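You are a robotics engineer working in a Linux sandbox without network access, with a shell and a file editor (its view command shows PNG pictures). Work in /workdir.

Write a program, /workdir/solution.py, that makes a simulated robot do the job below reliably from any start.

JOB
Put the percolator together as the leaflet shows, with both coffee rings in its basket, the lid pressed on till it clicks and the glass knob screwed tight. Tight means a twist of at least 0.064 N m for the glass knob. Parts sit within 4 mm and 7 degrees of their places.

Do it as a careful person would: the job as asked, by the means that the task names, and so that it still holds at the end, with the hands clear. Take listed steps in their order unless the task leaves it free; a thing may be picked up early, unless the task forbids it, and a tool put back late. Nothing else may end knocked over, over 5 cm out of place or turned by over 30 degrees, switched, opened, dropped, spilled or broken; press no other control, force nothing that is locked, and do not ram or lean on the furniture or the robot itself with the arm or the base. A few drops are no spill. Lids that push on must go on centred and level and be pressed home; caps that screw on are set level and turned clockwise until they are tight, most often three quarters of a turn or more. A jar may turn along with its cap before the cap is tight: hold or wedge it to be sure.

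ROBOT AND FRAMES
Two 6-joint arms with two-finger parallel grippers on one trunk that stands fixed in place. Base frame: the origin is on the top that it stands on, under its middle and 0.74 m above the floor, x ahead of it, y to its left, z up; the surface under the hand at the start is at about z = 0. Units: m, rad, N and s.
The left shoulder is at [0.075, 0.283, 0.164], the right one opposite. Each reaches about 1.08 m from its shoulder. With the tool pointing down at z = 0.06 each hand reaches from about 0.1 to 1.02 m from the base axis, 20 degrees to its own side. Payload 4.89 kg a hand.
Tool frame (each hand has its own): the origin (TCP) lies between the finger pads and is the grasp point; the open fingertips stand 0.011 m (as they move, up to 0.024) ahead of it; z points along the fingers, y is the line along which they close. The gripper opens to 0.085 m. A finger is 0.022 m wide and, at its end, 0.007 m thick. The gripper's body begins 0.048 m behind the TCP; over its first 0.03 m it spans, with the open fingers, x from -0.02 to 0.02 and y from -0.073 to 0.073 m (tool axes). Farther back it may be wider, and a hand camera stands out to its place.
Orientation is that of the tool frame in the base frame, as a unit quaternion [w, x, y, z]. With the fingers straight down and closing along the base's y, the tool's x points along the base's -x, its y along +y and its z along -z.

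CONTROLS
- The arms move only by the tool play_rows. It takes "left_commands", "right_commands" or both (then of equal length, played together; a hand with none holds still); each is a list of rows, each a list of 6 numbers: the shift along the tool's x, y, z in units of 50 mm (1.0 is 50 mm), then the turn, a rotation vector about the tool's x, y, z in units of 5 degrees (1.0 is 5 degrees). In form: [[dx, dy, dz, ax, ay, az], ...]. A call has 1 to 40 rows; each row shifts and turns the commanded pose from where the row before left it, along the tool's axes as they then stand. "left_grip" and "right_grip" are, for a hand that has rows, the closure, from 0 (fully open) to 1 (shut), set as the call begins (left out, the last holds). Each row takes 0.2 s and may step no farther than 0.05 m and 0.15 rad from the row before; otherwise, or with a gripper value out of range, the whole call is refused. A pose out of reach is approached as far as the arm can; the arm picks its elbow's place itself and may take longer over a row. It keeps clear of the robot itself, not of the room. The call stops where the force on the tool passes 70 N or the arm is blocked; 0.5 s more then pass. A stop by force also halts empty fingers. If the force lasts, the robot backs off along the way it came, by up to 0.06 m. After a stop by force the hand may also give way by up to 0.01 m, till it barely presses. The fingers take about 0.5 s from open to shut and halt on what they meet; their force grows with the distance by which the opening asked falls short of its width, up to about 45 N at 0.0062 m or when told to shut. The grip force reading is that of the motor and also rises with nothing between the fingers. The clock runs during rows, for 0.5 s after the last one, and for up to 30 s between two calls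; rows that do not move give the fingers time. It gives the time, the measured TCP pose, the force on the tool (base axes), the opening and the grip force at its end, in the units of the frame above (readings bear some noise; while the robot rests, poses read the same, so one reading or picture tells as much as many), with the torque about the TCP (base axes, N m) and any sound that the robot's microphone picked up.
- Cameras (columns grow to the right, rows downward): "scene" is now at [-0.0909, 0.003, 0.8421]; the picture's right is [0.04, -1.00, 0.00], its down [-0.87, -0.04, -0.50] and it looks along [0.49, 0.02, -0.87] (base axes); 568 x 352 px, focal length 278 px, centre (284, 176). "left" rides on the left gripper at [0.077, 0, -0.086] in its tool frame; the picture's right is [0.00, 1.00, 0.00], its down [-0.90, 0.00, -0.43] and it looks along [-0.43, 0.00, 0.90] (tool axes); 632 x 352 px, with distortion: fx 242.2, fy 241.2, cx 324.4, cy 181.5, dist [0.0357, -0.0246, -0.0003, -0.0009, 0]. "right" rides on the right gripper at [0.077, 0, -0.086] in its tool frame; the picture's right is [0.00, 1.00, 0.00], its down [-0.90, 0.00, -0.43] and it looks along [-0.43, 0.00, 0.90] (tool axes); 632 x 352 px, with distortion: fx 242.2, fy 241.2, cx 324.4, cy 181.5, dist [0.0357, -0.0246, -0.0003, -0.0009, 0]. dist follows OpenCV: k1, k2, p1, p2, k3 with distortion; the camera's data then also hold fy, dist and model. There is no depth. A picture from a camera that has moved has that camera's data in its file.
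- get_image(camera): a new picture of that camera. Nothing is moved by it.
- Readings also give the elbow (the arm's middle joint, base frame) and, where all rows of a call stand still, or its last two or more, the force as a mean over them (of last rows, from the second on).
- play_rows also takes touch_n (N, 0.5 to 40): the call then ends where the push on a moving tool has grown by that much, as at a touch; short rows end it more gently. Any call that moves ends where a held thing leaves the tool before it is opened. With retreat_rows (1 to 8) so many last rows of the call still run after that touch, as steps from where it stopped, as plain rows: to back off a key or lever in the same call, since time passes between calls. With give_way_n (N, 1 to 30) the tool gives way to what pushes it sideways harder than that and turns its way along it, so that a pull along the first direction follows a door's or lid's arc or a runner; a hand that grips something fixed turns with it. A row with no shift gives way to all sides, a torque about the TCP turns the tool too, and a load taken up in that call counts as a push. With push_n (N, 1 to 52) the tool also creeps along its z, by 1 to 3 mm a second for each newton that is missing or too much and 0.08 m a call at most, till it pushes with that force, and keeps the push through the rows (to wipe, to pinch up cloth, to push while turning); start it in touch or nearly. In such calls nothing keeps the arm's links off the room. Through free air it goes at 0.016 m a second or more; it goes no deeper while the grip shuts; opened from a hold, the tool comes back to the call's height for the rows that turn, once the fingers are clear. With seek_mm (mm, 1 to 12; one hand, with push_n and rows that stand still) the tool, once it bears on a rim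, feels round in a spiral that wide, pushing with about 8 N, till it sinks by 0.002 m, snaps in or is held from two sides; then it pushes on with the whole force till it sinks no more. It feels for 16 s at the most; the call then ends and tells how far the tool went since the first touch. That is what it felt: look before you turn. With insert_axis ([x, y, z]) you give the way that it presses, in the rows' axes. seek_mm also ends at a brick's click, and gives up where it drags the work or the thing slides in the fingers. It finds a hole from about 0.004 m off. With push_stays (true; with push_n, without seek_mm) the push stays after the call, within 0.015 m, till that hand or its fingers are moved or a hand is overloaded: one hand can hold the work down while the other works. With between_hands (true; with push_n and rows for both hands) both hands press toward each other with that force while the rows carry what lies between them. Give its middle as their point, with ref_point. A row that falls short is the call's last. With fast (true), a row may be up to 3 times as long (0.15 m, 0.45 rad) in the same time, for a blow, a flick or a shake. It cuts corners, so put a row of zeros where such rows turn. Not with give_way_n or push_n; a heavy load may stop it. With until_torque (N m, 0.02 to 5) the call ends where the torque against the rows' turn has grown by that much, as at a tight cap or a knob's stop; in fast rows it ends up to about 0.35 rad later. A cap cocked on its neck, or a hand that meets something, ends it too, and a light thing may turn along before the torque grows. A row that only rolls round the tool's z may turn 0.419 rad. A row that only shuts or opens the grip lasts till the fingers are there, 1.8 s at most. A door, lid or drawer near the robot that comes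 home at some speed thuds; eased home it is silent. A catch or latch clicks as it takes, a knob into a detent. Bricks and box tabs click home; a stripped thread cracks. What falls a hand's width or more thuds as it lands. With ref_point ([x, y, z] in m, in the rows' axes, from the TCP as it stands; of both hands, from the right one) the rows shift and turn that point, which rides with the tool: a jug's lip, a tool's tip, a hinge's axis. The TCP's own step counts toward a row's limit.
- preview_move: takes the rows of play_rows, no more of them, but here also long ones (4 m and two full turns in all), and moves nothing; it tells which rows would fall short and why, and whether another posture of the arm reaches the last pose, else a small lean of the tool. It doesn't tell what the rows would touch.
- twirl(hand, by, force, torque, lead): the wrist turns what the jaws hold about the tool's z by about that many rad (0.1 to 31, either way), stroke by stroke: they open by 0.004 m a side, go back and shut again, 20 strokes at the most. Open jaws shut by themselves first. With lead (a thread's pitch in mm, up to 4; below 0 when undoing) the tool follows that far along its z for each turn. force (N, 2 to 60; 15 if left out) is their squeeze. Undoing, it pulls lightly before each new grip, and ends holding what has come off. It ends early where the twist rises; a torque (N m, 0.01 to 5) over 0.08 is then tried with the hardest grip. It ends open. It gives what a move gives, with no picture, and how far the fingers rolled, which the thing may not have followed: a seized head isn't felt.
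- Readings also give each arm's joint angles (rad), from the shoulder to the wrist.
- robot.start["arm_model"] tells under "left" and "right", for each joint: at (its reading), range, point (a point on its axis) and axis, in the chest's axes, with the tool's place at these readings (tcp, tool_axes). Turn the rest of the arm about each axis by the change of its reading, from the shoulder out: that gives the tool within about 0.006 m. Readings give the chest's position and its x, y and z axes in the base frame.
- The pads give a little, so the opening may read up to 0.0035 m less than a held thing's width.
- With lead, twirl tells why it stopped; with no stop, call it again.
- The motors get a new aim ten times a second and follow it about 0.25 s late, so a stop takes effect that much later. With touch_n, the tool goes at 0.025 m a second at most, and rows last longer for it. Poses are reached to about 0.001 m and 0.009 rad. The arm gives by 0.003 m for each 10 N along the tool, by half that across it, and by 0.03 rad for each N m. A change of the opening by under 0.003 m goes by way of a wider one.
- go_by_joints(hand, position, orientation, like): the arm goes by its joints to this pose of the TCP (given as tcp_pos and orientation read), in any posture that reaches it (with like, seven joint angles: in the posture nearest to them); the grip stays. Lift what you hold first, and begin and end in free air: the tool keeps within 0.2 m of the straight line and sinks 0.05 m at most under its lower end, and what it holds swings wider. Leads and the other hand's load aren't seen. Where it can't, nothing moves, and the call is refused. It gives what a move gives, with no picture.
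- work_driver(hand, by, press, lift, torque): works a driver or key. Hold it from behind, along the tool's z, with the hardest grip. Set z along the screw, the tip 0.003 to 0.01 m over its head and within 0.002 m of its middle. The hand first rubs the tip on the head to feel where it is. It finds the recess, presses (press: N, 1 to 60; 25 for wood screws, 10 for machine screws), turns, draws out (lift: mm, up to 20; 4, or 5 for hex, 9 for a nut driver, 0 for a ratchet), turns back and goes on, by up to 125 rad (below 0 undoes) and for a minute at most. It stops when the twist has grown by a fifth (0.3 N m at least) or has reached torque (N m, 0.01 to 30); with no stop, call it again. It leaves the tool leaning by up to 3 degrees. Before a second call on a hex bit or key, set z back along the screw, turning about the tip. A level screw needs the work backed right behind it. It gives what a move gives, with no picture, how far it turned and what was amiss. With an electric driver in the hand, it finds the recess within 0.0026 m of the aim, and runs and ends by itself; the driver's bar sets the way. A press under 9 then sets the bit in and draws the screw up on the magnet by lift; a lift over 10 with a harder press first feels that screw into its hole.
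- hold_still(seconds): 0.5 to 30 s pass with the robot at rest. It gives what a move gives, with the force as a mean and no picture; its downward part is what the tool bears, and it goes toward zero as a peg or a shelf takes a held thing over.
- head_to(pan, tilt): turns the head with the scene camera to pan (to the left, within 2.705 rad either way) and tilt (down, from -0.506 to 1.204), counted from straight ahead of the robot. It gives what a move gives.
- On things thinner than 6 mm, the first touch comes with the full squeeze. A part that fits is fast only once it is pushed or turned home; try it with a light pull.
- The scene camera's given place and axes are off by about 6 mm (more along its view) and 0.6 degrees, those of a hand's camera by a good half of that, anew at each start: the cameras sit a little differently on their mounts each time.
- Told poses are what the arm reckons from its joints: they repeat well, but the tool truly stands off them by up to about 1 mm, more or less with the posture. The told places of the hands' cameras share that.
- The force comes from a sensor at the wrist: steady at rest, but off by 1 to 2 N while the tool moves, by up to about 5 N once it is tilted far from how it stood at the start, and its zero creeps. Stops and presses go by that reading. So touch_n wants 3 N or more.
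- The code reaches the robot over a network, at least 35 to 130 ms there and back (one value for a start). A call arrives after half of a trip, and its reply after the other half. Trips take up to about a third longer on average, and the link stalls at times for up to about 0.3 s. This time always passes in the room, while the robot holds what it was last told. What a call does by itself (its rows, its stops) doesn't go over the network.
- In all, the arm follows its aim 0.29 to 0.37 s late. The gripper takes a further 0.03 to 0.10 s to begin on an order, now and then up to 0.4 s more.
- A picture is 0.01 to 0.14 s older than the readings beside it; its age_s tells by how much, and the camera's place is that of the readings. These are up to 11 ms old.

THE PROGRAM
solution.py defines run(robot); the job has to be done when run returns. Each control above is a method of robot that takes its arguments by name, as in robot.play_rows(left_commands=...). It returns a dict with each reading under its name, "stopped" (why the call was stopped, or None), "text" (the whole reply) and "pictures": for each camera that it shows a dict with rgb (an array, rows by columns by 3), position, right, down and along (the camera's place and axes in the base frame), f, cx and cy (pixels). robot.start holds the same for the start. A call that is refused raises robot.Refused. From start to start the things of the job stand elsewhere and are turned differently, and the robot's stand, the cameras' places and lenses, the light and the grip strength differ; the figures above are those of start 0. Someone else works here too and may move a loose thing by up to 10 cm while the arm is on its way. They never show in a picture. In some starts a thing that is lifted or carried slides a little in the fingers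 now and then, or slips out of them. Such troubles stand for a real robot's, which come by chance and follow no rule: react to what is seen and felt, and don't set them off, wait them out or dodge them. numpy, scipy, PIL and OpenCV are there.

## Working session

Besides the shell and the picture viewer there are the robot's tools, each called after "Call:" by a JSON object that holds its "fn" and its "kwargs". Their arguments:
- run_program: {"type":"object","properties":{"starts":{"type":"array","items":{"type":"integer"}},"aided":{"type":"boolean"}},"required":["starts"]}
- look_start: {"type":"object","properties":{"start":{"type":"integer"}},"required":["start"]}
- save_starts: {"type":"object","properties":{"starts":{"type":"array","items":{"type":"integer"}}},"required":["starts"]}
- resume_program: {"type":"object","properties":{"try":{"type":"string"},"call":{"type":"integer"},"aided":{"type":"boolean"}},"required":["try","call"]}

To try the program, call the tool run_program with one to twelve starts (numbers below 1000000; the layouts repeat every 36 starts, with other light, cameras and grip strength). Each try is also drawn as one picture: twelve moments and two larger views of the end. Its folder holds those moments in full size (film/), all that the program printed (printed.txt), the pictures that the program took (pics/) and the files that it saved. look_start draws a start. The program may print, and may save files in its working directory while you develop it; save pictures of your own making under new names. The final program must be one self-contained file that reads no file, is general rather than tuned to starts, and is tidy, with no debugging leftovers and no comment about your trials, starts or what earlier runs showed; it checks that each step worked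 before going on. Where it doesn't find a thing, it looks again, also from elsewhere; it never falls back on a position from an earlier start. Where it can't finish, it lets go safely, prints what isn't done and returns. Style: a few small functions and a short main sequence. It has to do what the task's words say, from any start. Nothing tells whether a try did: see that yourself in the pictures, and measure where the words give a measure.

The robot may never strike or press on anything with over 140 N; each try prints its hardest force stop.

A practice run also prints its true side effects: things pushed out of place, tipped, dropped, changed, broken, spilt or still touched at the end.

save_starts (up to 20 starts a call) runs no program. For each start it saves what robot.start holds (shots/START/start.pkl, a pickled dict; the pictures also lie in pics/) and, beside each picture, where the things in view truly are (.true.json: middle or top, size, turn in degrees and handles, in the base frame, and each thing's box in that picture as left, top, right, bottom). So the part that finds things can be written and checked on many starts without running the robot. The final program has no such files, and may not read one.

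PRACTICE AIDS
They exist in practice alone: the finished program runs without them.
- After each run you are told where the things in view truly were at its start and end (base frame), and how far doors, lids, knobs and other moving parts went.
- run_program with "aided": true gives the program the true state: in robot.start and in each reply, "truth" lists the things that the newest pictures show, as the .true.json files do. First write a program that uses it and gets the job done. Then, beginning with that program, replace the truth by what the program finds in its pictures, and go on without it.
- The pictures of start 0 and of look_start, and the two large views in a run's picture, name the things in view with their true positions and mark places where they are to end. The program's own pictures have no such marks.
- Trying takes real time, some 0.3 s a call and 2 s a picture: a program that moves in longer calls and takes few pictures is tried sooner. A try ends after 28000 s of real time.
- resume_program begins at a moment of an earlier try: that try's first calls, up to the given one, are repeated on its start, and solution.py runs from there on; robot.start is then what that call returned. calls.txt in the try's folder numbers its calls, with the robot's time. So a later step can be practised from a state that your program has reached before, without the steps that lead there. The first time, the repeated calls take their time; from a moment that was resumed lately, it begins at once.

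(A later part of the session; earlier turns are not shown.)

View /workdir/dev/lay.png

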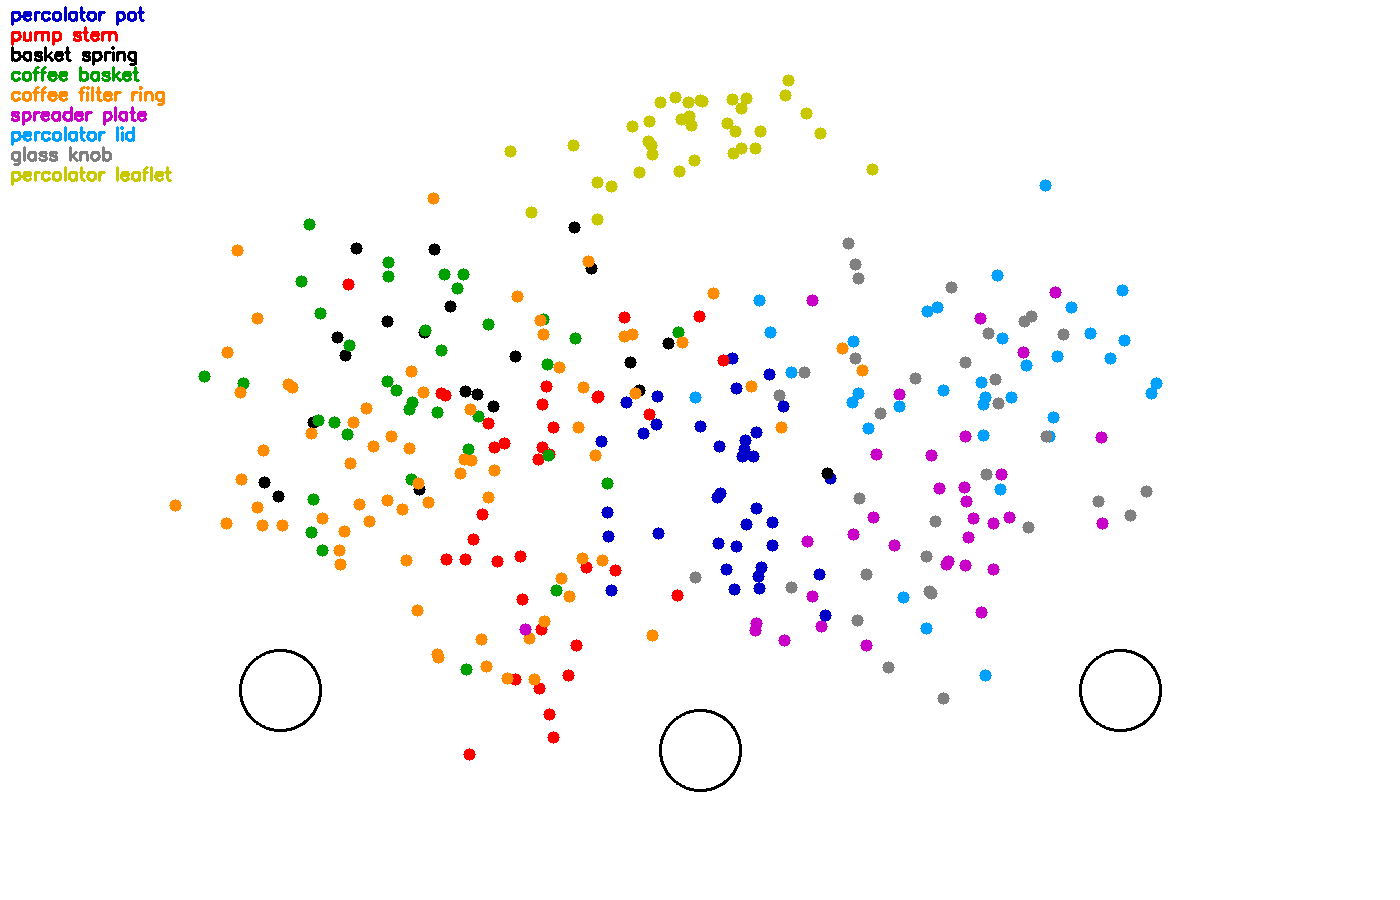

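```bash
cd /workdir; cat > dev/lib0.py <<'E'
import numpy as np, cv2, pickle, json
from scipy.spatial.transform import Rotation as Rot
def q2R(q): return Rot.from_quat([q[1],q[2],q[3],q[0]]).as_matrix()
def R2q(R):
    x,y,z,w=Rot.from_matrix(R).as_quat(); return [w,x,y,z]
DOWN=np.diag([-1.,1,-1])
def ori(yaw=0,pitch=0):
    # yaw deg about base z, pitch deg: fingers swing forward
    return Rot.from_euler('z',yaw,degrees=True).as_matrix()@Rot.from_euler('y',-pitch,degrees=True).as_matrix()@DOWN
CAM=np.array([0.077,0,-0.086])
class B:
    def __init__(s,robot):
        s.r=robot; s.last=robot.start; s.n=0; s.log=[]
    def pose(s,h): return np.array(s.last[h+'_tcp_pos']), q2R(s.last[h+'_orientation'])
    def rows(s,h,p,R,step=0.045,rstep=0.14):
        p0,R0=s.pose(h)
        rv=Rot.from_matrix(R0.T@R).as_rotvec()
        n=max(1,int(np.ceil(max(np.linalg.norm(p-p0)/step,np.linalg.norm(rv)/rstep))))
        out=[]
        for i in range(n):
            Ri=R0@Rot.from_rotvec(rv*i/n).as_matrix()
            out.append([*(Ri.T@(p-p0)/n/0.05),*(np.degrees(rv/n)/5)])
        return [[float(v) for v in r] for r in out]
    def play(s,h,rows,grip=None,**k):
        a={h+'_commands':rows}
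        if grip is not None: a[h+'_grip']=grip
        s.last=s.r.play_rows(**a,**k); return s.last
    def go(s,h,p,R=None,grip=None,step=0.045,**k):
        p=np.array(p,float)
        if R is None: R=s.pose(h)[1]
        rows=s.rows(h,p,R,step)
        for i in range(0,len(rows),40):
            s.play(h,rows[i:i+40],grip,**k)
            if s.last['stopped']: break
        p1,R1=s.pose(h)
        print('go',h,p.round(4),'err',((p1-p)*1000).round(1),np.degrees(Rot.from_matrix(R1@R.T).as_rotvec()).round(2),s.last['stopped'],s.last[h+'_ft_force'],s.last[h+'_opening'],list(s.last.get('pictures',{})))
        return s.last
    def shot(s,cam,name):
        r=s.r.get_image(camera=cam)
        pic=r['pictures'][cam]
        cv2.imwrite(name+'.png',pic['rgb'][...,::-1])
        pickle.dump(dict(pic=pic,truth=r.get('truth'),state={k:v for k,v in s.last.items() if k!='pictures'}),open(name+'.pkl','wb'))
        return r
    def truth(s,name):
        t=s.r.start['truth']
        if isinstance(t,dict): t=t['things']
        return [x for x in t if x['name']==name]
E
cat > dev/e1.py <<'E'
def run(robot):
    b=B(robot)
    print(robot.start.get('truth'))
    print([m for m in dir(robot) if not m.startswith('_')])
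    b.go('left',[0.45,0.45,0.35],ori())
    print(b.last['text'])
    b.go('right',[0.45,-0.1,0.36],ori())
    n=np.array([-0.84,-0.088,0.54]); u=np.array([0.537,0.056,0.84]); v=np.array([-0.104,0.995,0])
    c=np.array([0.64,0.0,0.133])
    R=ori(6,32)
    b.go('right',c+0.30*n-R@CAM,R)
    r=b.shot('right','leaf_all'); print(r['text'], list(r))
    for i,du in enumerate([0.10,0.02,-0.06]):
        for j,dv in enumerate([0.10,-0.10]):
            b.go('right',c+0.165*n+du*u+dv*v-R@CAM,R,touch_n=None) if False else b.go('right',c+0.165*n+du*u+dv*v-R@CAM,R)
            b.shot('right',f'leaf_{i}{j}')
E
cat dev/lib0.py dev/e1.py > solution.py
```

```text
(no output)
```

Call:
{"fn": "run_program", "kwargs": {"starts": [0], "aided": true}}

```text
start 0: the program ran to its end; ended at 16 s after 16 calls; force stops 0; side effects: none; picture: runs/004_start0/film.png
truly, at the start (base frame, m): percolator pot middle [0.324, 0.0, 0.08], turned 176.0 degrees; pump stem middle [0.236, 0.218, 0.084], turned -51.0 degrees; coffee basket middle [0.526, 0.391, 0.027], turned 126.0 degrees; coffee filter ring middle [0.379, 0.289, 0.011], turned -6.0 degrees; coffee filter ring middle [0.363, 0.408, 0.011], turned 131.0 degrees; spreader plate middle [0.233, -0.173, 0.011], turned 100.0 degrees; percolator lid middle [0.353, -0.285, 0.019], turned -84.0 degrees; glass knob middle [0.486, -0.155, 0.016], turned -150.0 degrees; percolator leaflet middle [0.65, 0.0, 0.133], turned -84.0 degrees
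truly, at the end (base frame, m): percolator pot middle [0.324, 0.0, 0.08], turned 176.0 degrees; pump stem middle [0.236, 0.218, 0.084], turned -51.0 degrees; coffee basket middle [0.526, 0.391, 0.027], turned 126.0 degrees; coffee filter ring middle [0.379, 0.289, 0.011], turned -6.0 degrees; coffee filter ring middle [0.363, 0.408, 0.011], turned 131.0 degrees; spreader plate middle [0.233, -0.173, 0.011], turned 100.0 degrees; percolator lid middle [0.353, -0.285, 0.019], turned -84.0 degrees; glass knob middle [0.486, -0.155, 0.016], turned -150.0 degrees; percolator leaflet middle [0.65, 0.0, 0.133], turned -84.0 degrees
363, 0.408, 0.011], 'size': [0.06, 0.057, 0.022], 'yaw': 131.0, 'tilt': 0, 'foot_top_z': [0.0, 0.022]}, {'name': 'spreader plate', 'centre': [0.233, -0.173, 0.011], 'size': [0.08, 0.08, 0.022], 'yaw': 100.0, 'tilt': 0, 'foot_top_z': [0.0, 0.022]}, {'name': 'percolator lid', 'centre': [0.353, -0.285, 0.019], 'size': [0.103, 0.103, 0.038], 'yaw': -84.0, 'tilt': 0, 'foot_top_z': [0.0, 0.038]}, {'name': 'glass knob', 'centre': [0.486, -0.155, 0.016], 'size': [0.032, 0.032, 0.032], 'yaw': -150.0, 'tilt': 0, 'foot_top_z': [0.0, 0.033]}, {'name': 'percolator leaflet', 'centre': [0.65, 0.0, 0.133], 'size': [0.42, 0.193, 0.265], 'yaw': -84.0, 'tilt': 0, 'foot_top_z': [0.0, 0.265]}]
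['Refused', 'start']
go left [0.45 0.45 0.35] err [-0.6 -0.3 -0.4] [-0.23 -0.23  0.  ] None [0.5, 0.4, -0.3] 0.085 []
t: 1.9
left_tcp_pos: [0.4494, 0.4497, 0.3496]
left_orientation: [0.002, 0.0, 1.0, -0.002]
left_ft_force: [0.5, 0.4, -0.3]
left_wrist_torque: [-0.06, 0.08, -0.01]
left_opening: 0.085
left_grasp_force: 0.0
left_joint angles: [-0.429, -0.3, 0.0, 1.817, 1.52, 1.566, -0.429]
left_elbow: [-0.051, 0.3611, 0.5699]
right_tcp_pos: [0.5451, -0.1333, 0.3399]
right_orientation: [0.0, 0.0, 1.0, 0.0]
right_ft_force: [0.3, 0.3, 0.4]
right_wrist_torque: [-0.03, 0.05, 0.0]
right_opening: 0.085
right_grasp_force: 0.1
right_joint angles: [0.293, 0.131, 0.0, 1.449, 1.58, 1.571, 0.293]
right_elbow: [0.1112, -0.3969, 0.585]
left joints allow a turn about the tool's z of: [2.618, -3.491]
chest position: [0.0, 0.0, 0.164]
chest axes: [[1.0, 0.0001, 0.0], [-0.0001, 1.0, 0.0], [0.0, 0.0, 1.0]]
head pan, tilt: [0.044, 1.052]
go right [ 0.45 -0.1   0.36] err [-0.2  0.2 -0.2] [-0.11 -0.23  0.  ] None [0.8, 0.8, -0.2] 0.085 []
go right [ 0.4983 -0.0148  0.2629] err [-0.9  0.   1.1] [-0.06  0.5  -0.05] None [0.7, 2.4, -1.2] 0.085 []
taken ['stopped', 'text', 'taken', 'truth', 'pictures']
go right [0.655  0.1022 0.274 ] err [0.1 0.2 0. ] [-0.08  0.14  0.06] None [0.8, 2.1, -1.2] 0.085 []
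go right [ 0.6758 -0.0968  0.274 ] err [ 0.  -0.8 -0.6] [ 0.38 -0.42 -0.17] None [0.4, 2.4, -1.4] 0.085 []
go right [0.612  0.0977 0.2068] err [-0.7  0.8 -0.9] [-0.14 -0.09 -0.08] None [0.8, 2.1, -1.0] 0.085 []
go right [ 0.6328 -0.1013  0.2068] err [ 0.7 -1.2  0.6] [ 0.16 -0.21  0.13] None [0.7, 2.8, -1.3] 0.085 []
go right [0.569  0.0932 0.1396] err [-0.3  0.5 -0.9] [-0.04  0.03 -0.05] None [0.7, 2.3, -1.2] 0.085 []
go right [ 0.5898 -0.1058  0.1396] err [ 0.2 -0.2  0.3] [0.15 0.04 0.13] None [1.1, 2.9, -0.9] 0.085 []
```

```bash
cd /workdir; ls runs/004_start0 runs/004_start0/*/; cat runs/004_start0/calls.txt | cut -c1-200 | head; python3 -c "
import cv2,numpy as np,glob
d=glob.glob('runs/004_start0/**/leaf_00.png',recursive=True)[0][:-11]
L=lambda n: cv2.imread(d+n+'.png')[::-1,::-1]
m=np.vstack([np.hstack([L(f'leaf_{i}{j}')[60:,60:-60] for j in range(2)]) for i in range(3)])
cv2.imwrite('dev/v.png',cv2.resize(m,None,fx=1.6,fy=1.6,interpolation=cv2.INTER_CUBIC))
"
```

```text
runs/004_start0:
calls.txt
film
film.png
leaf_00.pkl
leaf_00.png
leaf_01.pkl
leaf_01.png
leaf_10.pkl
leaf_10.png
leaf_11.pkl
leaf_11.png
leaf_20.pkl
leaf_20.png
leaf_21.pkl
leaf_21.png
leaf_all.pkl
leaf_all.png
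pics
printed.txt
solution.py

runs/004_start0/film/:
00_0s.png
01_0s.png
02_7s.png
03_7s.png
04_7s.png
05_7s.png
06_12s.png
07_12s.png
08_12s.png
09_12s.png
10_16s.png
11_16s.png

runs/004_start0/pics/:
000_left.json
000_left.png
000_right.json
000_right.png
000_scene.json
000_scene.png
004_right.json
004_right.png
007_right.json
007_right.png
009_right.json
009_right.png
011_right.json
011_right.png
014_right.json
014_right.png
016_right.json
016_right.png
018_right.json
018_right.png
1 1.9 s play_rows
2 3.2 s play_rows
3 4.8 s play_rows
4 5.0 s get_image
5 6.7 s play_rows
6 6.8 s get_image
7 8.7 s play_rows
8 8.8 s get_image
9 10.5 s play_rows
10 10.7 s get_image
```

View /workdir/dev/v.png

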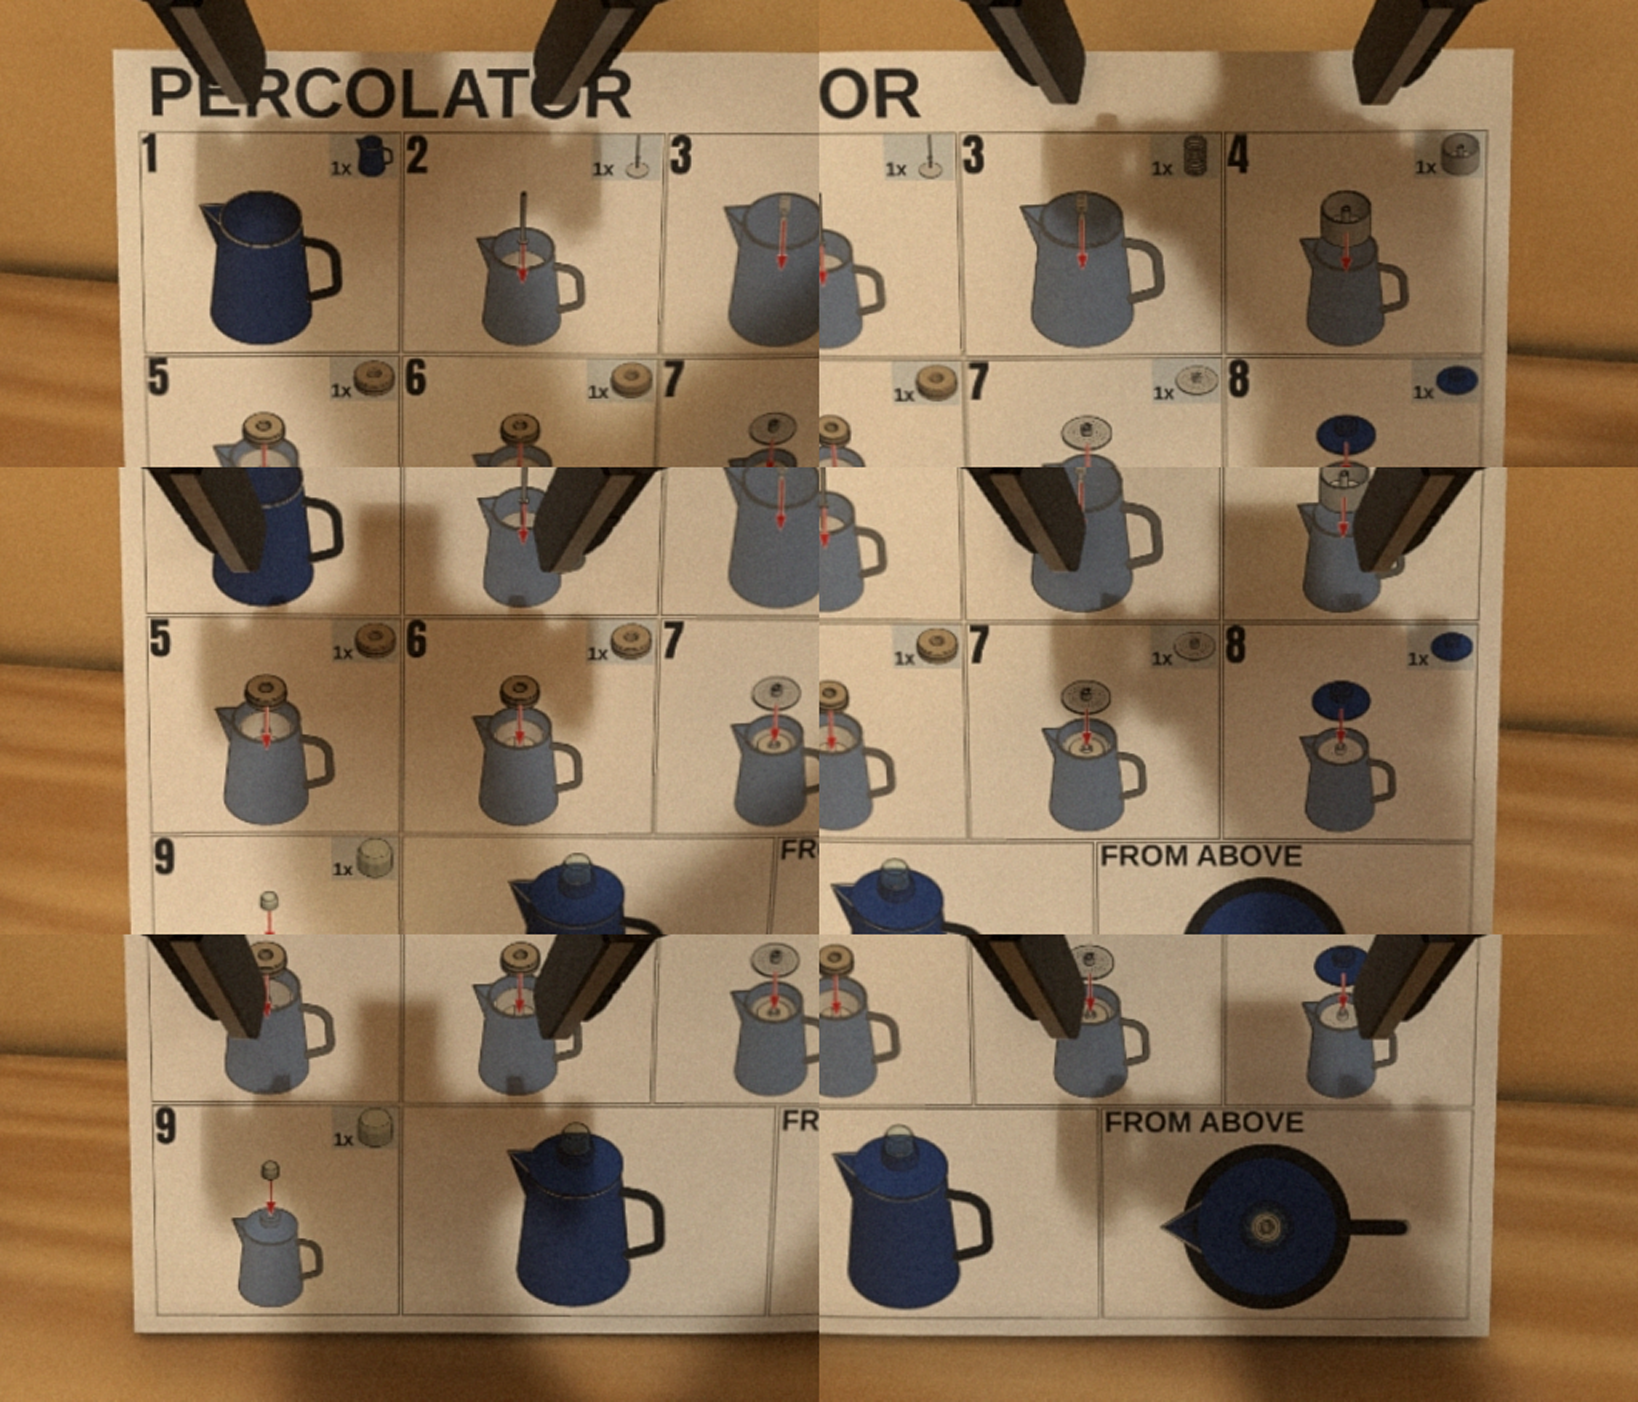

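```bash
cd /workdir; cat > dev/e2.py <<'E'
def run(robot):
    b=B(robot)
    b.go('left',[0.45,0.45,0.35],ori())
    b.go('right',[0.42,-0.25,0.34],ori())
    def view(h,name,c,dist,pitch,yaw=0,safe=0.26):
        R=ori(yaw,pitch)
        al=R@np.array([-0.43,0,0.903])
        up=-R@np.array([-0.903,0,-0.43])
        d=al+0.15*up; d/=np.linalg.norm(d)
        p=np.array(c)-dist*d-R@CAM
        b.go(h,[p[0],p[1],max(safe,p[2])],R); b.go(h,p,R,touch_n=8) if False else b.go(h,p,R)
        b.shot(h,name)
        b.go(h,[p[0],p[1],max(safe,p[2])],R)
    view('right','lid_t',[0.353,-0.285,0.02],0.17,-15)
    view('right','lid_s',[0.353,-0.285,0.02],0.16,50,yaw=30)
    view('right','spr_t',[0.233,-0.173,0.01],0.15,-15)
    view('right','spr_s',[0.233,-0.173,0.01],0.15,45,yaw=60)
    view('right','knob_t',[0.486,-0.155,0.016],0.145,-15)
    view('right','knob_s',[0.486,-0.155,0.016],0.15,48,yaw=0)
    view('right','pot_t',[0.324,0.0,0.16],0.18,-15,safe=0.3)
    view('right','pot_s',[0.324,0.0,0.12],0.25,45,yaw=80,safe=0.3)
    b.go('right',[0.42,-0.3,0.34],ori())
    view('left','bas_t',[0.526,0.391,0.05],0.15,-15)
    view('left','bas_s',[0.526,0.391,0.03],0.17,40,yaw=-30)
    view('left','ring_t',[0.363,0.408,0.02],0.145,-15)
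    view('left','ring_s',[0.363,0.408,0.01],0.17,40,yaw=-90)
    view('left','sp_t',[0.31,0.33,0.01],0.15,-15)
    view('left','stem_t',[0.236,0.218,0.168],0.15,-15,safe=0.3)
    view('left','stem_s',[0.236,0.218,0.10],0.24,45,yaw=-120,safe=0.3)
E
cat dev/lib0.py dev/e2.py > solution.py
```

```text
(no output)
```

Call:
{"fn": "run_program", "kwargs": {"starts": [0]}}

```text
start 0: the program ran to its end; ended at 90 s after 63 calls; force stops 0; side effects: none; picture: runs/005_start0/film.png
truly, at the start (base frame, m): percolator pot middle [0.324, 0.0, 0.08], turned 176.0 degrees; pump stem middle [0.236, 0.218, 0.084], turned -51.0 degrees; coffee basket middle [0.526, 0.391, 0.027], turned 126.0 degrees; coffee filter ring middle [0.379, 0.289, 0.011], turned -6.0 degrees; coffee filter ring middle [0.363, 0.408, 0.011], turned 131.0 degrees; spreader plate middle [0.233, -0.173, 0.011], turned 100.0 degrees; percolator lid middle [0.353, -0.285, 0.019], turned -84.0 degrees; glass knob middle [0.486, -0.155, 0.016], turned -150.0 degrees; percolator leaflet middle [0.65, 0.0, 0.133], turned -84.0 degrees
truly, at the end (base frame, m): percolator pot middle [0.324, 0.0, 0.08], turned 176.0 degrees; pump stem middle [0.236, 0.218, 0.084], turned -51.0 degrees; basket spring middle [0.3, 0.338, 0.01], turned -118.0 degrees; coffee basket middle [0.526, 0.391, 0.027], turned 126.0 degrees; coffee filter ring middle [0.379, 0.289, 0.011], turned -6.0 degrees; coffee filter ring middle [0.363, 0.408, 0.011], turned 131.0 degrees; spreader plate middle [0.233, -0.173, 0.011], turned 100.0 degrees; percolator lid middle [0.353, -0.285, 0.019], turned -84.0 degrees; glass knob middle [0.486, -0.155, 0.016], turned -150.0 degrees
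-0.23] None [2.6, -1.6, 1.0] 0.085 []
go right [ 0.3057 -0.1037  0.2313] err [0.2 0.1 0.3] [ 0.08 -0.03 -0.11] None [2.4, -1.8, 1.3] 0.085 []
go right [ 0.3057 -0.1037  0.3   ] err [-0.3 -0.3 -0.1] [0.08 0.32 0.3 ] None [2.3, -2.5, 0.7] 0.085 []
go right [ 0.42 -0.3   0.34] err [-0.3 -0.6  1. ] [ 0.11 -0.34 -0.34] None [0.1, 0.8, 0.4] 0.085 []
go left [0.5731 0.391  0.26  ] err [-0.2 -0.2 -0.7] [ 0.24 -0.05  0.08] None [1.5, -0.1, -0.6] 0.085 []
go left [0.5731 0.391  0.0969] err [ 0.1 -0.2  0.2] [-0.44  0.17  0.17] None [1.4, -0.2, 0.3] 0.085 []
go left [0.5731 0.391  0.26  ] err [-0.6 -0.6  0.8] [ 0.05 -0.3  -0.47] None [1.3, -0.4, -0.4] 0.085 []
go left [0.5016 0.4051 0.26  ] err [ 0.4 -0.5  0.5] [0.34 0.   0.29] None [-1.5, -0.9, 2.0] 0.085 []
go left [0.5016 0.4051 0.1064] err [-0.9 -0.7 -1.1] [-0.05  0.29 -0.15] None [-1.2, -0.5, 2.3] 0.085 []
go left [0.5016 0.4051 0.26  ] err [-0.4  0.4  0.5] [-0.19 -0.05 -0.05] None [-1.3, -1.0, 1.6] 0.085 []
go left [0.4102 0.408  0.26  ] err [0.1 0.5 0.5] [ 0.13 -0.41  0.1 ] None [1.6, 0.2, -0.4] 0.085 []
go left [0.4102 0.408  0.0619] err [-0.7 -0.3 -0.4] [-0.23  0.4   0.03] None [1.8, 0.1, 0.0] 0.085 []
go left [0.4102 0.408  0.26  ] err [-0.7 -1.   0.1] [ 0.23 -0.07 -0.03] None [0.9, 0.0, -1.2] 0.085 []
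go left [0.363  0.4362 0.26  ] err [ 0.7  0.5 -0.6] [ 0.23 -0.28 -0.07] None [2.2, -0.4, 2.9] 0.085 []
go left [0.363  0.4362 0.0864] err [-1.1 -1.6  0.9] [-0.49  0.23 -0.08] None [1.6, -0.7, 3.5] 0.085 []
go left [0.363  0.4362 0.26  ] err [-0.9 -0.3 -0.4] [ 0.31 -0.19  0.42] None [1.4, -0.6, 3.0] 0.085 []
go left [0.3571 0.33   0.26  ] err [0.3 0.3 0.1] [ 0.05  0.06 -0.47] None [2.1, 0.1, -0.4] 0.085 []
go left [0.3571 0.33   0.0569] err [-1.1 -0.7  0.1] [-0.11  0.29  0.01] None [1.6, -0.3, 0.0] 0.085 []
go left [0.3571 0.33   0.26  ] err [-0.3  0.  -0.3] [-0.01 -0.41 -0.11] None [1.8, -0.2, -0.9] 0.085 []
go left [0.2831 0.218  0.3   ] err [ 0.8  0.  -0.2] [-0.18  0.06  0.37] None [1.4, 0.3, -0.6] 0.085 []
go left [0.2831 0.218  0.2149] err [-0.7  0.   0.4] [ 0.33  0.29 -0.16] None [1.9, 0.0, -0.1] 0.085 []
go left [0.2831 0.218  0.3   ] err [0.2 0.4 0.1] [-0.36 -0.3  -0.07] None [1.5, -0.1, -0.6] 0.085 []
go left [0.2843 0.3016 0.3   ] err [0.7 0.  0.3] [-0.09  0.15 -0.13] None [3.5, -0.8, 2.4] 0.085 []
go left [0.2843 0.3016 0.2066] err [-1.6  0.4 -0.4] [-0.09  0.32  0.09] None [3.7, -0.9, 2.4] 0.085 []
go left [0.2843 0.3016 0.3   ] err [-0.4 -0.5  0.3] [ 0.51 -0.12  0.27] None [2.9, -0.9, 2.1] 0.085 []
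```

```bash
cd /workdir; cat > dev/mont.py <<'E'
import cv2,numpy as np,sys
def mont(ims,cols,out='dev/v.png',labels=None):
    h=max(i.shape[0] for i in ims); w=max(i.shape[1] for i in ims)
    rows=(len(ims)+cols-1)//cols
    m=np.zeros((rows*h,cols*w,3),np.uint8)
    for k,i in enumerate(ims):
        r,c=divmod(k,cols); m[r*h:r*h+i.shape[0],c*w:c*w+i.shape[1]]=i
        if labels: cv2.putText(m,str(labels[k]),(c*w+3,r*h+14),0,0.5,(0,255,0),1)
    cv2.imwrite(out,m)
E
python3 -c "
import sys; sys.path.insert(0,'dev')
from mont import *
d='runs/005_start0/'
N=['lid_t','lid_s','spr_t','spr_s','knob_t','knob_s','bas_t','bas_s','ring_t','ring_s','sp_t','stem_t']
ims=[cv2.resize(cv2.imread(d+n+'.png')[45:245,224:424][::-1,::-1],None,fx=2,fy=2,interpolation=cv2.INTER_CUBIC) for n in N]
mont(ims,4,labels=N)
N=['pot_t','pot_s','stem_s']
ims=[cv2.resize(cv2.imread(d+n+'.png')[0:300,194:454][::-1,::-1],None,fx=2,fy=2,interpolation=cv2.INTER_CUBIC) for n in N]
mont(ims,3,'dev/v2.png',labels=N)
"
```

```text
(no output)
```

View /workdir/dev/v.png

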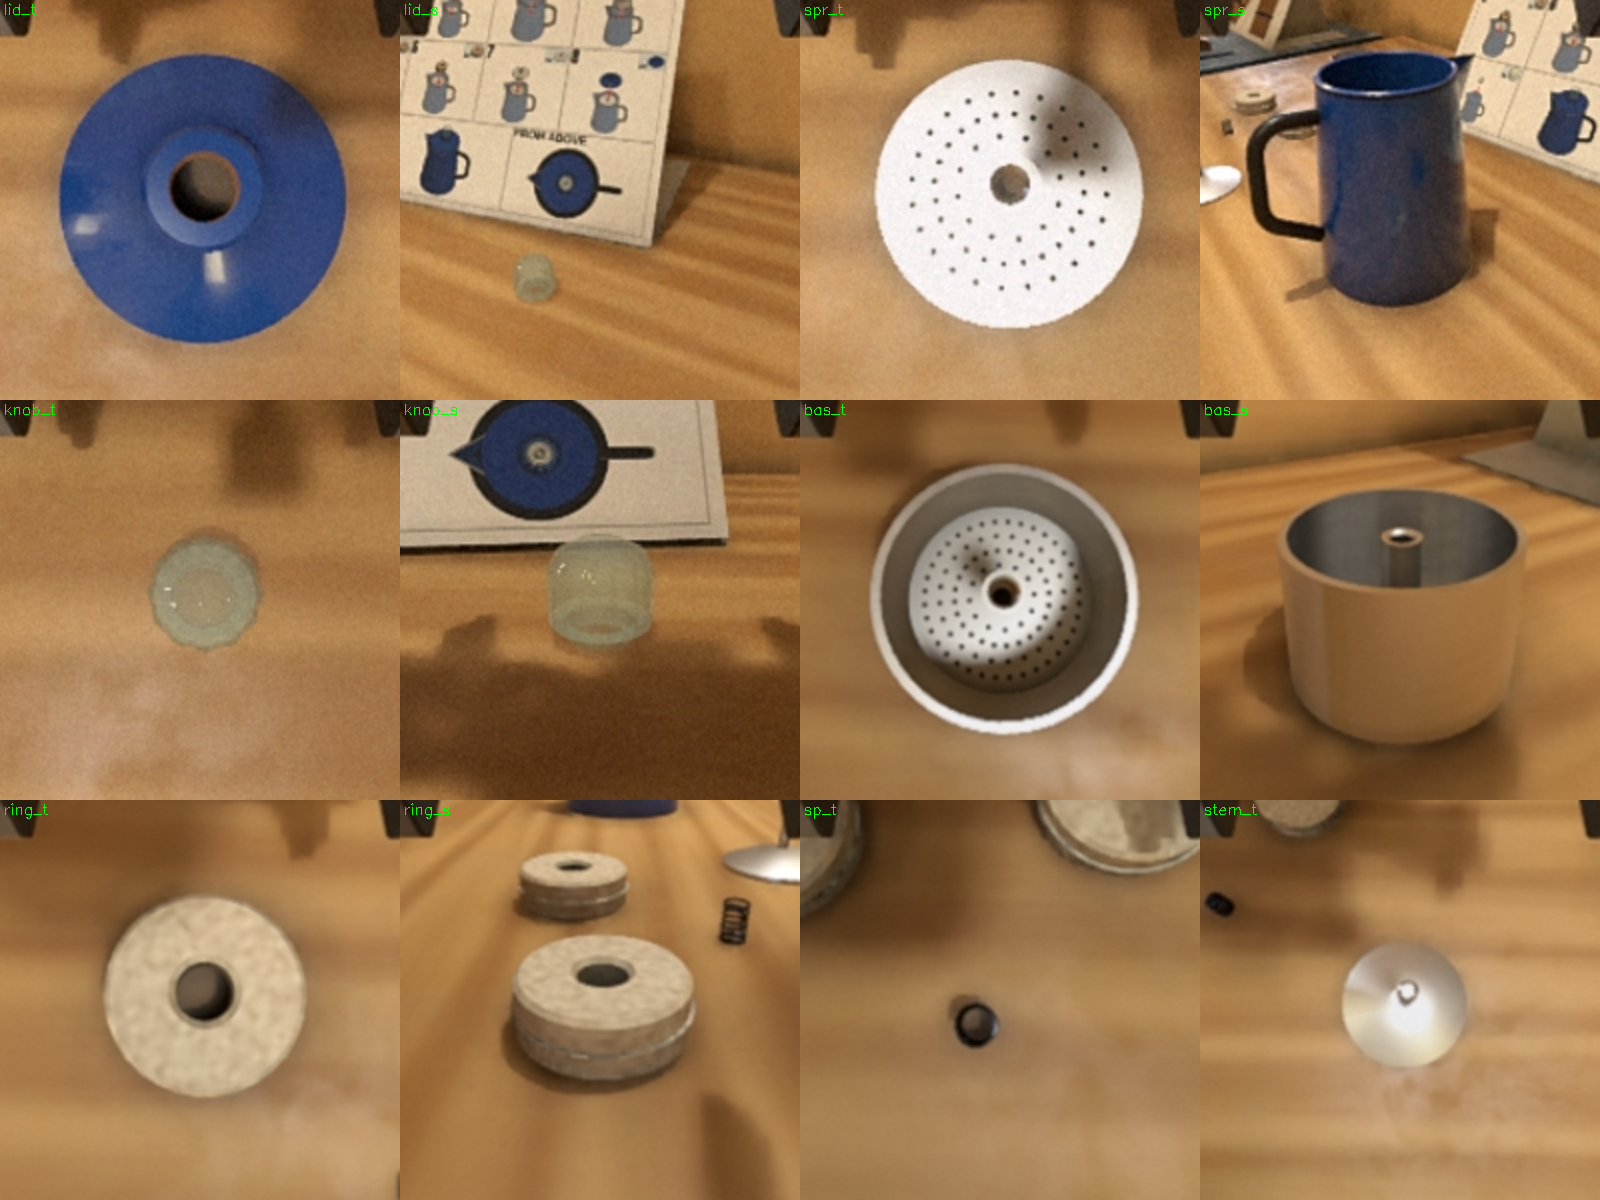

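View /workdir/dev/v2.png

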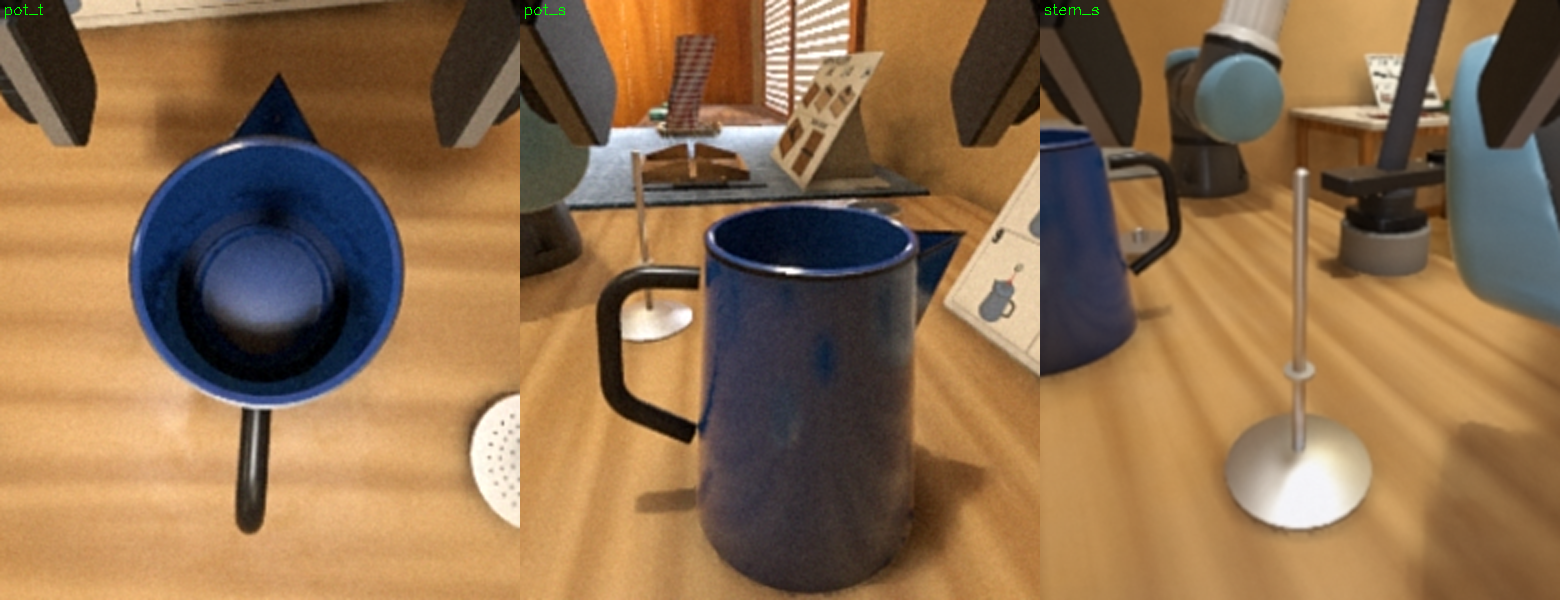

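```bash
cd /workdir; sed -n 1,16p runs/005_start0/printed.txt | cut -c1-260; cat > dev/geo.py <<'E'
import numpy as np,cv2,pickle
def camR(p): return np.array([p['right'],p['down'],p['along']],float)
def proj(p,X):
    X=np.asarray(X,float); c=(X-p['position'])@camR(p).T
    x=c[...,0]/c[...,2]; y=c[...,1]/c[...,2]
    k1,k2,p1,p2,k3=p.get('dist',np.zeros(5)); r2=x*x+y*y
    s=1+k1*r2+k2*r2**2+k3*r2**3
    xd=x*s+2*p1*x*y+p2*(r2+2*x*x); yd=y*s+p1*(r2+2*y*y)+2*p2*x*y
    return np.stack([p['f']*xd+p['cx'],p.get('fy',p['f'])*yd+p['cy']],-1)
def rect(p,c,half,res,e1=(1,0,0),e2=(0,1,0)):
    n=int(round(half/res)); g=np.arange(-n,n+1)*res
    X=np.array(c)+g[None,:,None]*np.array(e1)-g[:,None,None]*np.array(e2)
    uv=proj(p,X).astype(np.float32)
    return cv2.remap(p['rgb'],uv[...,0],uv[...,1],cv2.INTER_CUBIC)[...,::-1].copy()
def load(n): return pickle.load(open(n+'.pkl','rb'))['pic']
def grid(im,res,step=0.01):
    n=im.shape[0]//2; o=im.copy(); s=step/res
    for k in range(-int(n/s),int(n/s)+1):
        a=int(round(n+k*s)); col=(0,255,0) if k else (0,0,255)
        cv2.line(o,(a,0),(a,2*n),col,1); cv2.line(o,(0,a),(2*n,a),col,1)
    return cv2.addWeighted(o,0.3,im,0.7,0)
def side(p,c,half,res):
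    d=np.array(c)-p['position']; d[2]=0; d/=np.linalg.norm(d)
    return rect(p,c,half,res,(d[1],-d[0],0),(0,0,1))
E
python3 -c "
import sys; sys.path.insert(0,'dev')
from mont import *; from geo import *
d='runs/005_start0/'
ims=[grid(side(load(d+'stem_s'),(0.236,0.218,0.09),0.1,0.00033),0.00033),
grid(side(load(d+'pot_s'),(0.312,0.001,0.09),0.1,0.00033),0.00033),
grid(side(load(d+'bas_s'),(0.526,0.391,0.03),0.05,0.000165),0.000165),
grid(rect(load(d+'pot_t'),(0.324,0,0.16),0.1,0.00033),0.00033),
grid(rect(load(d+'bas_t'),(0.526,0.391,0.054),0.05,0.000165),0.000165),
grid(rect(load(d+'lid_t'),(0.353,-0.285,0.038),0.05,0.000165),0.000165),
]
mont(ims,3)
"
```

```text
go left [0.45 0.45 0.35] err [-0.6 -0.3 -0.4] [-0.23 -0.23  0.  ] None [0.5, 0.4, -0.3] 0.085 []
go right [ 0.42 -0.25  0.34] err [-0.7  0.3 -0.6] [ 0.23 -0.23  0.  ] None [0.2, 0.7, 0.3] 0.085 []
go right [ 0.3994 -0.285   0.26  ] err [-0.2 -0.7  1.1] [-0.23 -0.07  0.03] None [0.4, -0.9, 1.3] 0.085 []
go right [ 0.3994 -0.285   0.0869] err [-0.5  0.4 -0.4] [-0.34  0.63  0.04] None [0.5, -1.0, 1.6] 0.085 []
go right [ 0.3994 -0.285   0.26  ] err [-1.5 -1.8 -0.3] [ 0.23 -0.41 -0.03] None [-0.1, -1.0, 0.9] 0.085 []
go right [ 0.3254 -0.3009  0.26  ] err [9.  1.3 0.2] [-1.81  6.99 -2.98] None [1.3, 1.5, -1.3] 0.085 []
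go right [ 0.3254 -0.3009  0.0864] err [  8.7   1.6 172.8] [-1.61  7.04 -2.89] None [1.2, 1.1, -1.2] 0.085 []
go right [ 0.3254 -0.3009  0.26  ] err [ 8.7  1.6 -0.8] [-1.71  7.02 -2.94] None [1.5, 1.7, -1.2] 0.085 []
go right [ 0.2801 -0.173   0.26  ] err [ 0.2  0.2 -0.6] [-0.36 -0.41 -0.07] None [0.9, -0.8, 1.4] 0.085 []
go right [ 0.2801 -0.173   0.0569] err [-1.7  1.4 -0.9] [ 0.23  0.51 -0.03] None [1.0, -0.9, 1.2] 0.085 []
go right [ 0.2801 -0.173   0.26  ] err [-0.6 -0.3  1.2] [ 0.08 -0.07 -0.24] None [0.5, -0.4, 0.7] 0.085 []
go right [ 0.2244 -0.1878  0.26  ] err [ 5.9  1.8 -0.4] [-2.92  4.71 -4.68] None [1.7, -0.8, 0.0] 0.085 []
go right [ 0.2244 -0.1878  0.0742] err [  5.1   3.3 173.4] [-2.42  4.72 -4.18] None [1.9, -0.6, 0.6] 0.085 []
go right [ 0.2244 -0.1878  0.26  ] err [  6.1   4.  -11.8] [-2.46  4.28 -4.17] None [2.0, -0.3, 0.1] 0.085 []
go right [ 0.5332 -0.155   0.26  ] err [-0.2  1.   0.8] [ 0.04 -0.05  0.34] None [0.5, -0.9, 0.7] 0.085 []
go right [ 0.5332 -0.155   0.0579] err [0.5 0.  0.2] [-0.03 -0.05 -0.23] None [0.7, -1.0, 1.2] 0.085 []
```

View /workdir/dev/v.png

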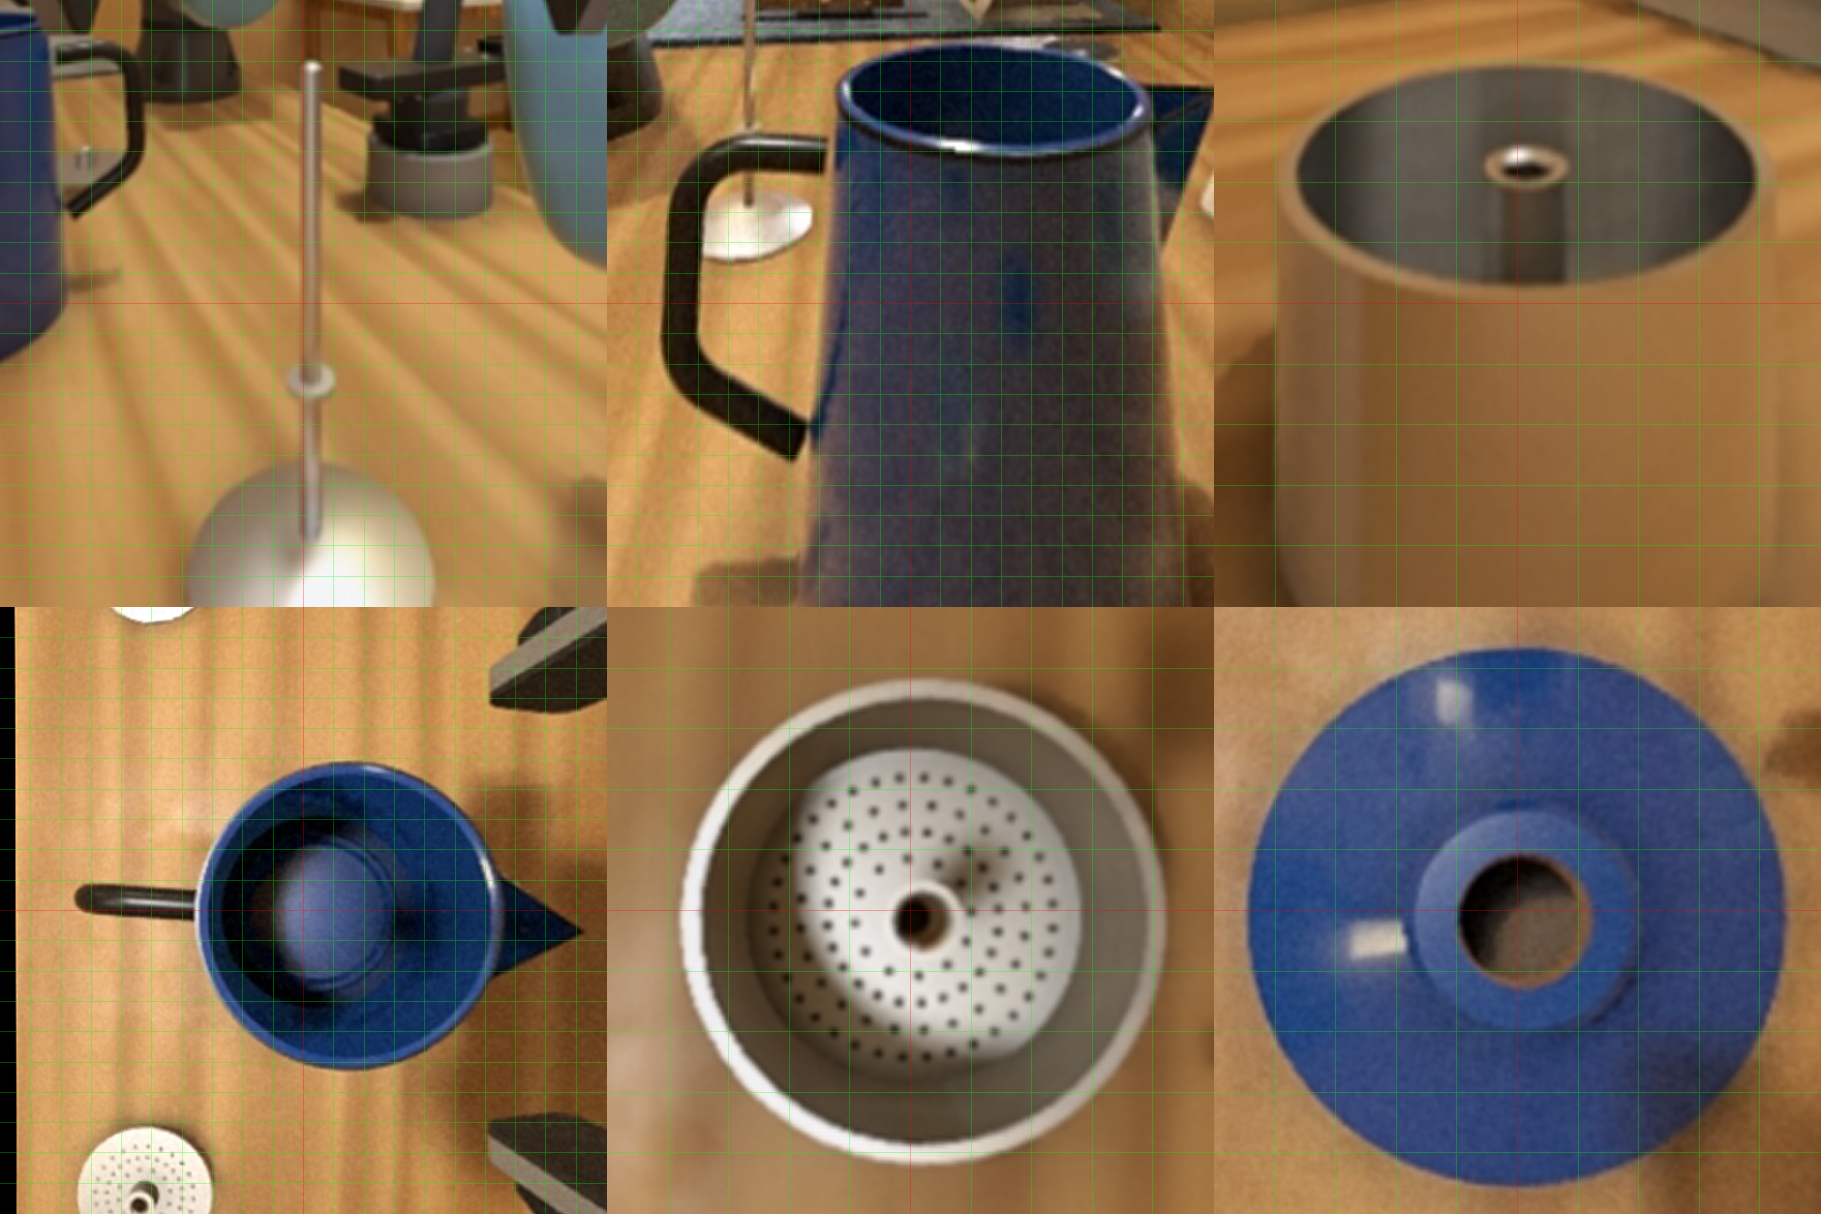

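```bash
cd /workdir; cat > dev/e3.py <<'E'
def run(robot):
    b=B(robot)
    b.go('left',[0.45,0.45,0.35],ori())
    b.go('right',[0.42,-0.42,0.30],ori())
    def show(t):
        p,R=b.pose('right'); print(t,b.last['t'],(p*1000).round(1),np.degrees(Rot.from_matrix(R@DOWN.T).as_rotvec()).round(2),b.last['right_ft_force'],b.last['right_opening'],b.last['right_grasp_force'],b.last['stopped'])
    for i in range(3): b.play('right',[[0]*6]); show('zero')
    for i in range(6): b.play('right',[[0,0.006,0,0,0,0]]); show('y+.3')
    for i in range(4): b.play('right',[[0.01,0,0,0,0,0]]); show('x-.5')
    for i in range(4): b.play('right',[[0,0,0.1,0,0,0]]); show('z-5')
    for i in range(5): b.go('right',[0.42,-0.42,0.25],ori())
    print(list(b.last))
    r=robot.preview_move(right_commands=b.rows('right',np.array([0.15,-0.35,0.05]),ori())); print(r)
    r=robot.preview_move(right_commands=b.rows('right',np.array([0.3,-0.35,0.05]),ori())); print(r)
    r=robot.preview_move(right_commands=[[0,0,1,0,0,0],[0,0,0,0,0,50]]); print(r)
    for g in (0,0.2,0.3,0.45,0.6,0.8,1):
        b.go('right',[0.47,-0.42,0.035],ori(),grip=g)
        b.play('right',[[0,0,0.03,0,0,0]]*20,touch_n=4); show(f'touch {g}')
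        b.play('right',[[0]*6]*3); show('  still')
        if g==0: print(b.last['text'])
        b.go('right',[0.47,-0.42,0.05],ori())
    # look at the right gripper with the left camera
    b.go('right',[0.47,-0.42,0.3],ori())
    b.go('right',[0.35,-0.10,0.33],ori(-90))
    R=ori(-90,55)
    b.go('left',np.array([0.35,0.12,0.39])-R@CAM,R)
    for g in (1,0.8,0.55,0.3,0):
        b.play('right',[[0]*6]*2,g); r=b.shot('left',f'grip{g}'); show('g')
E
cat dev/lib0.py dev/e3.py > solution.py
```

```text
(no output)
```

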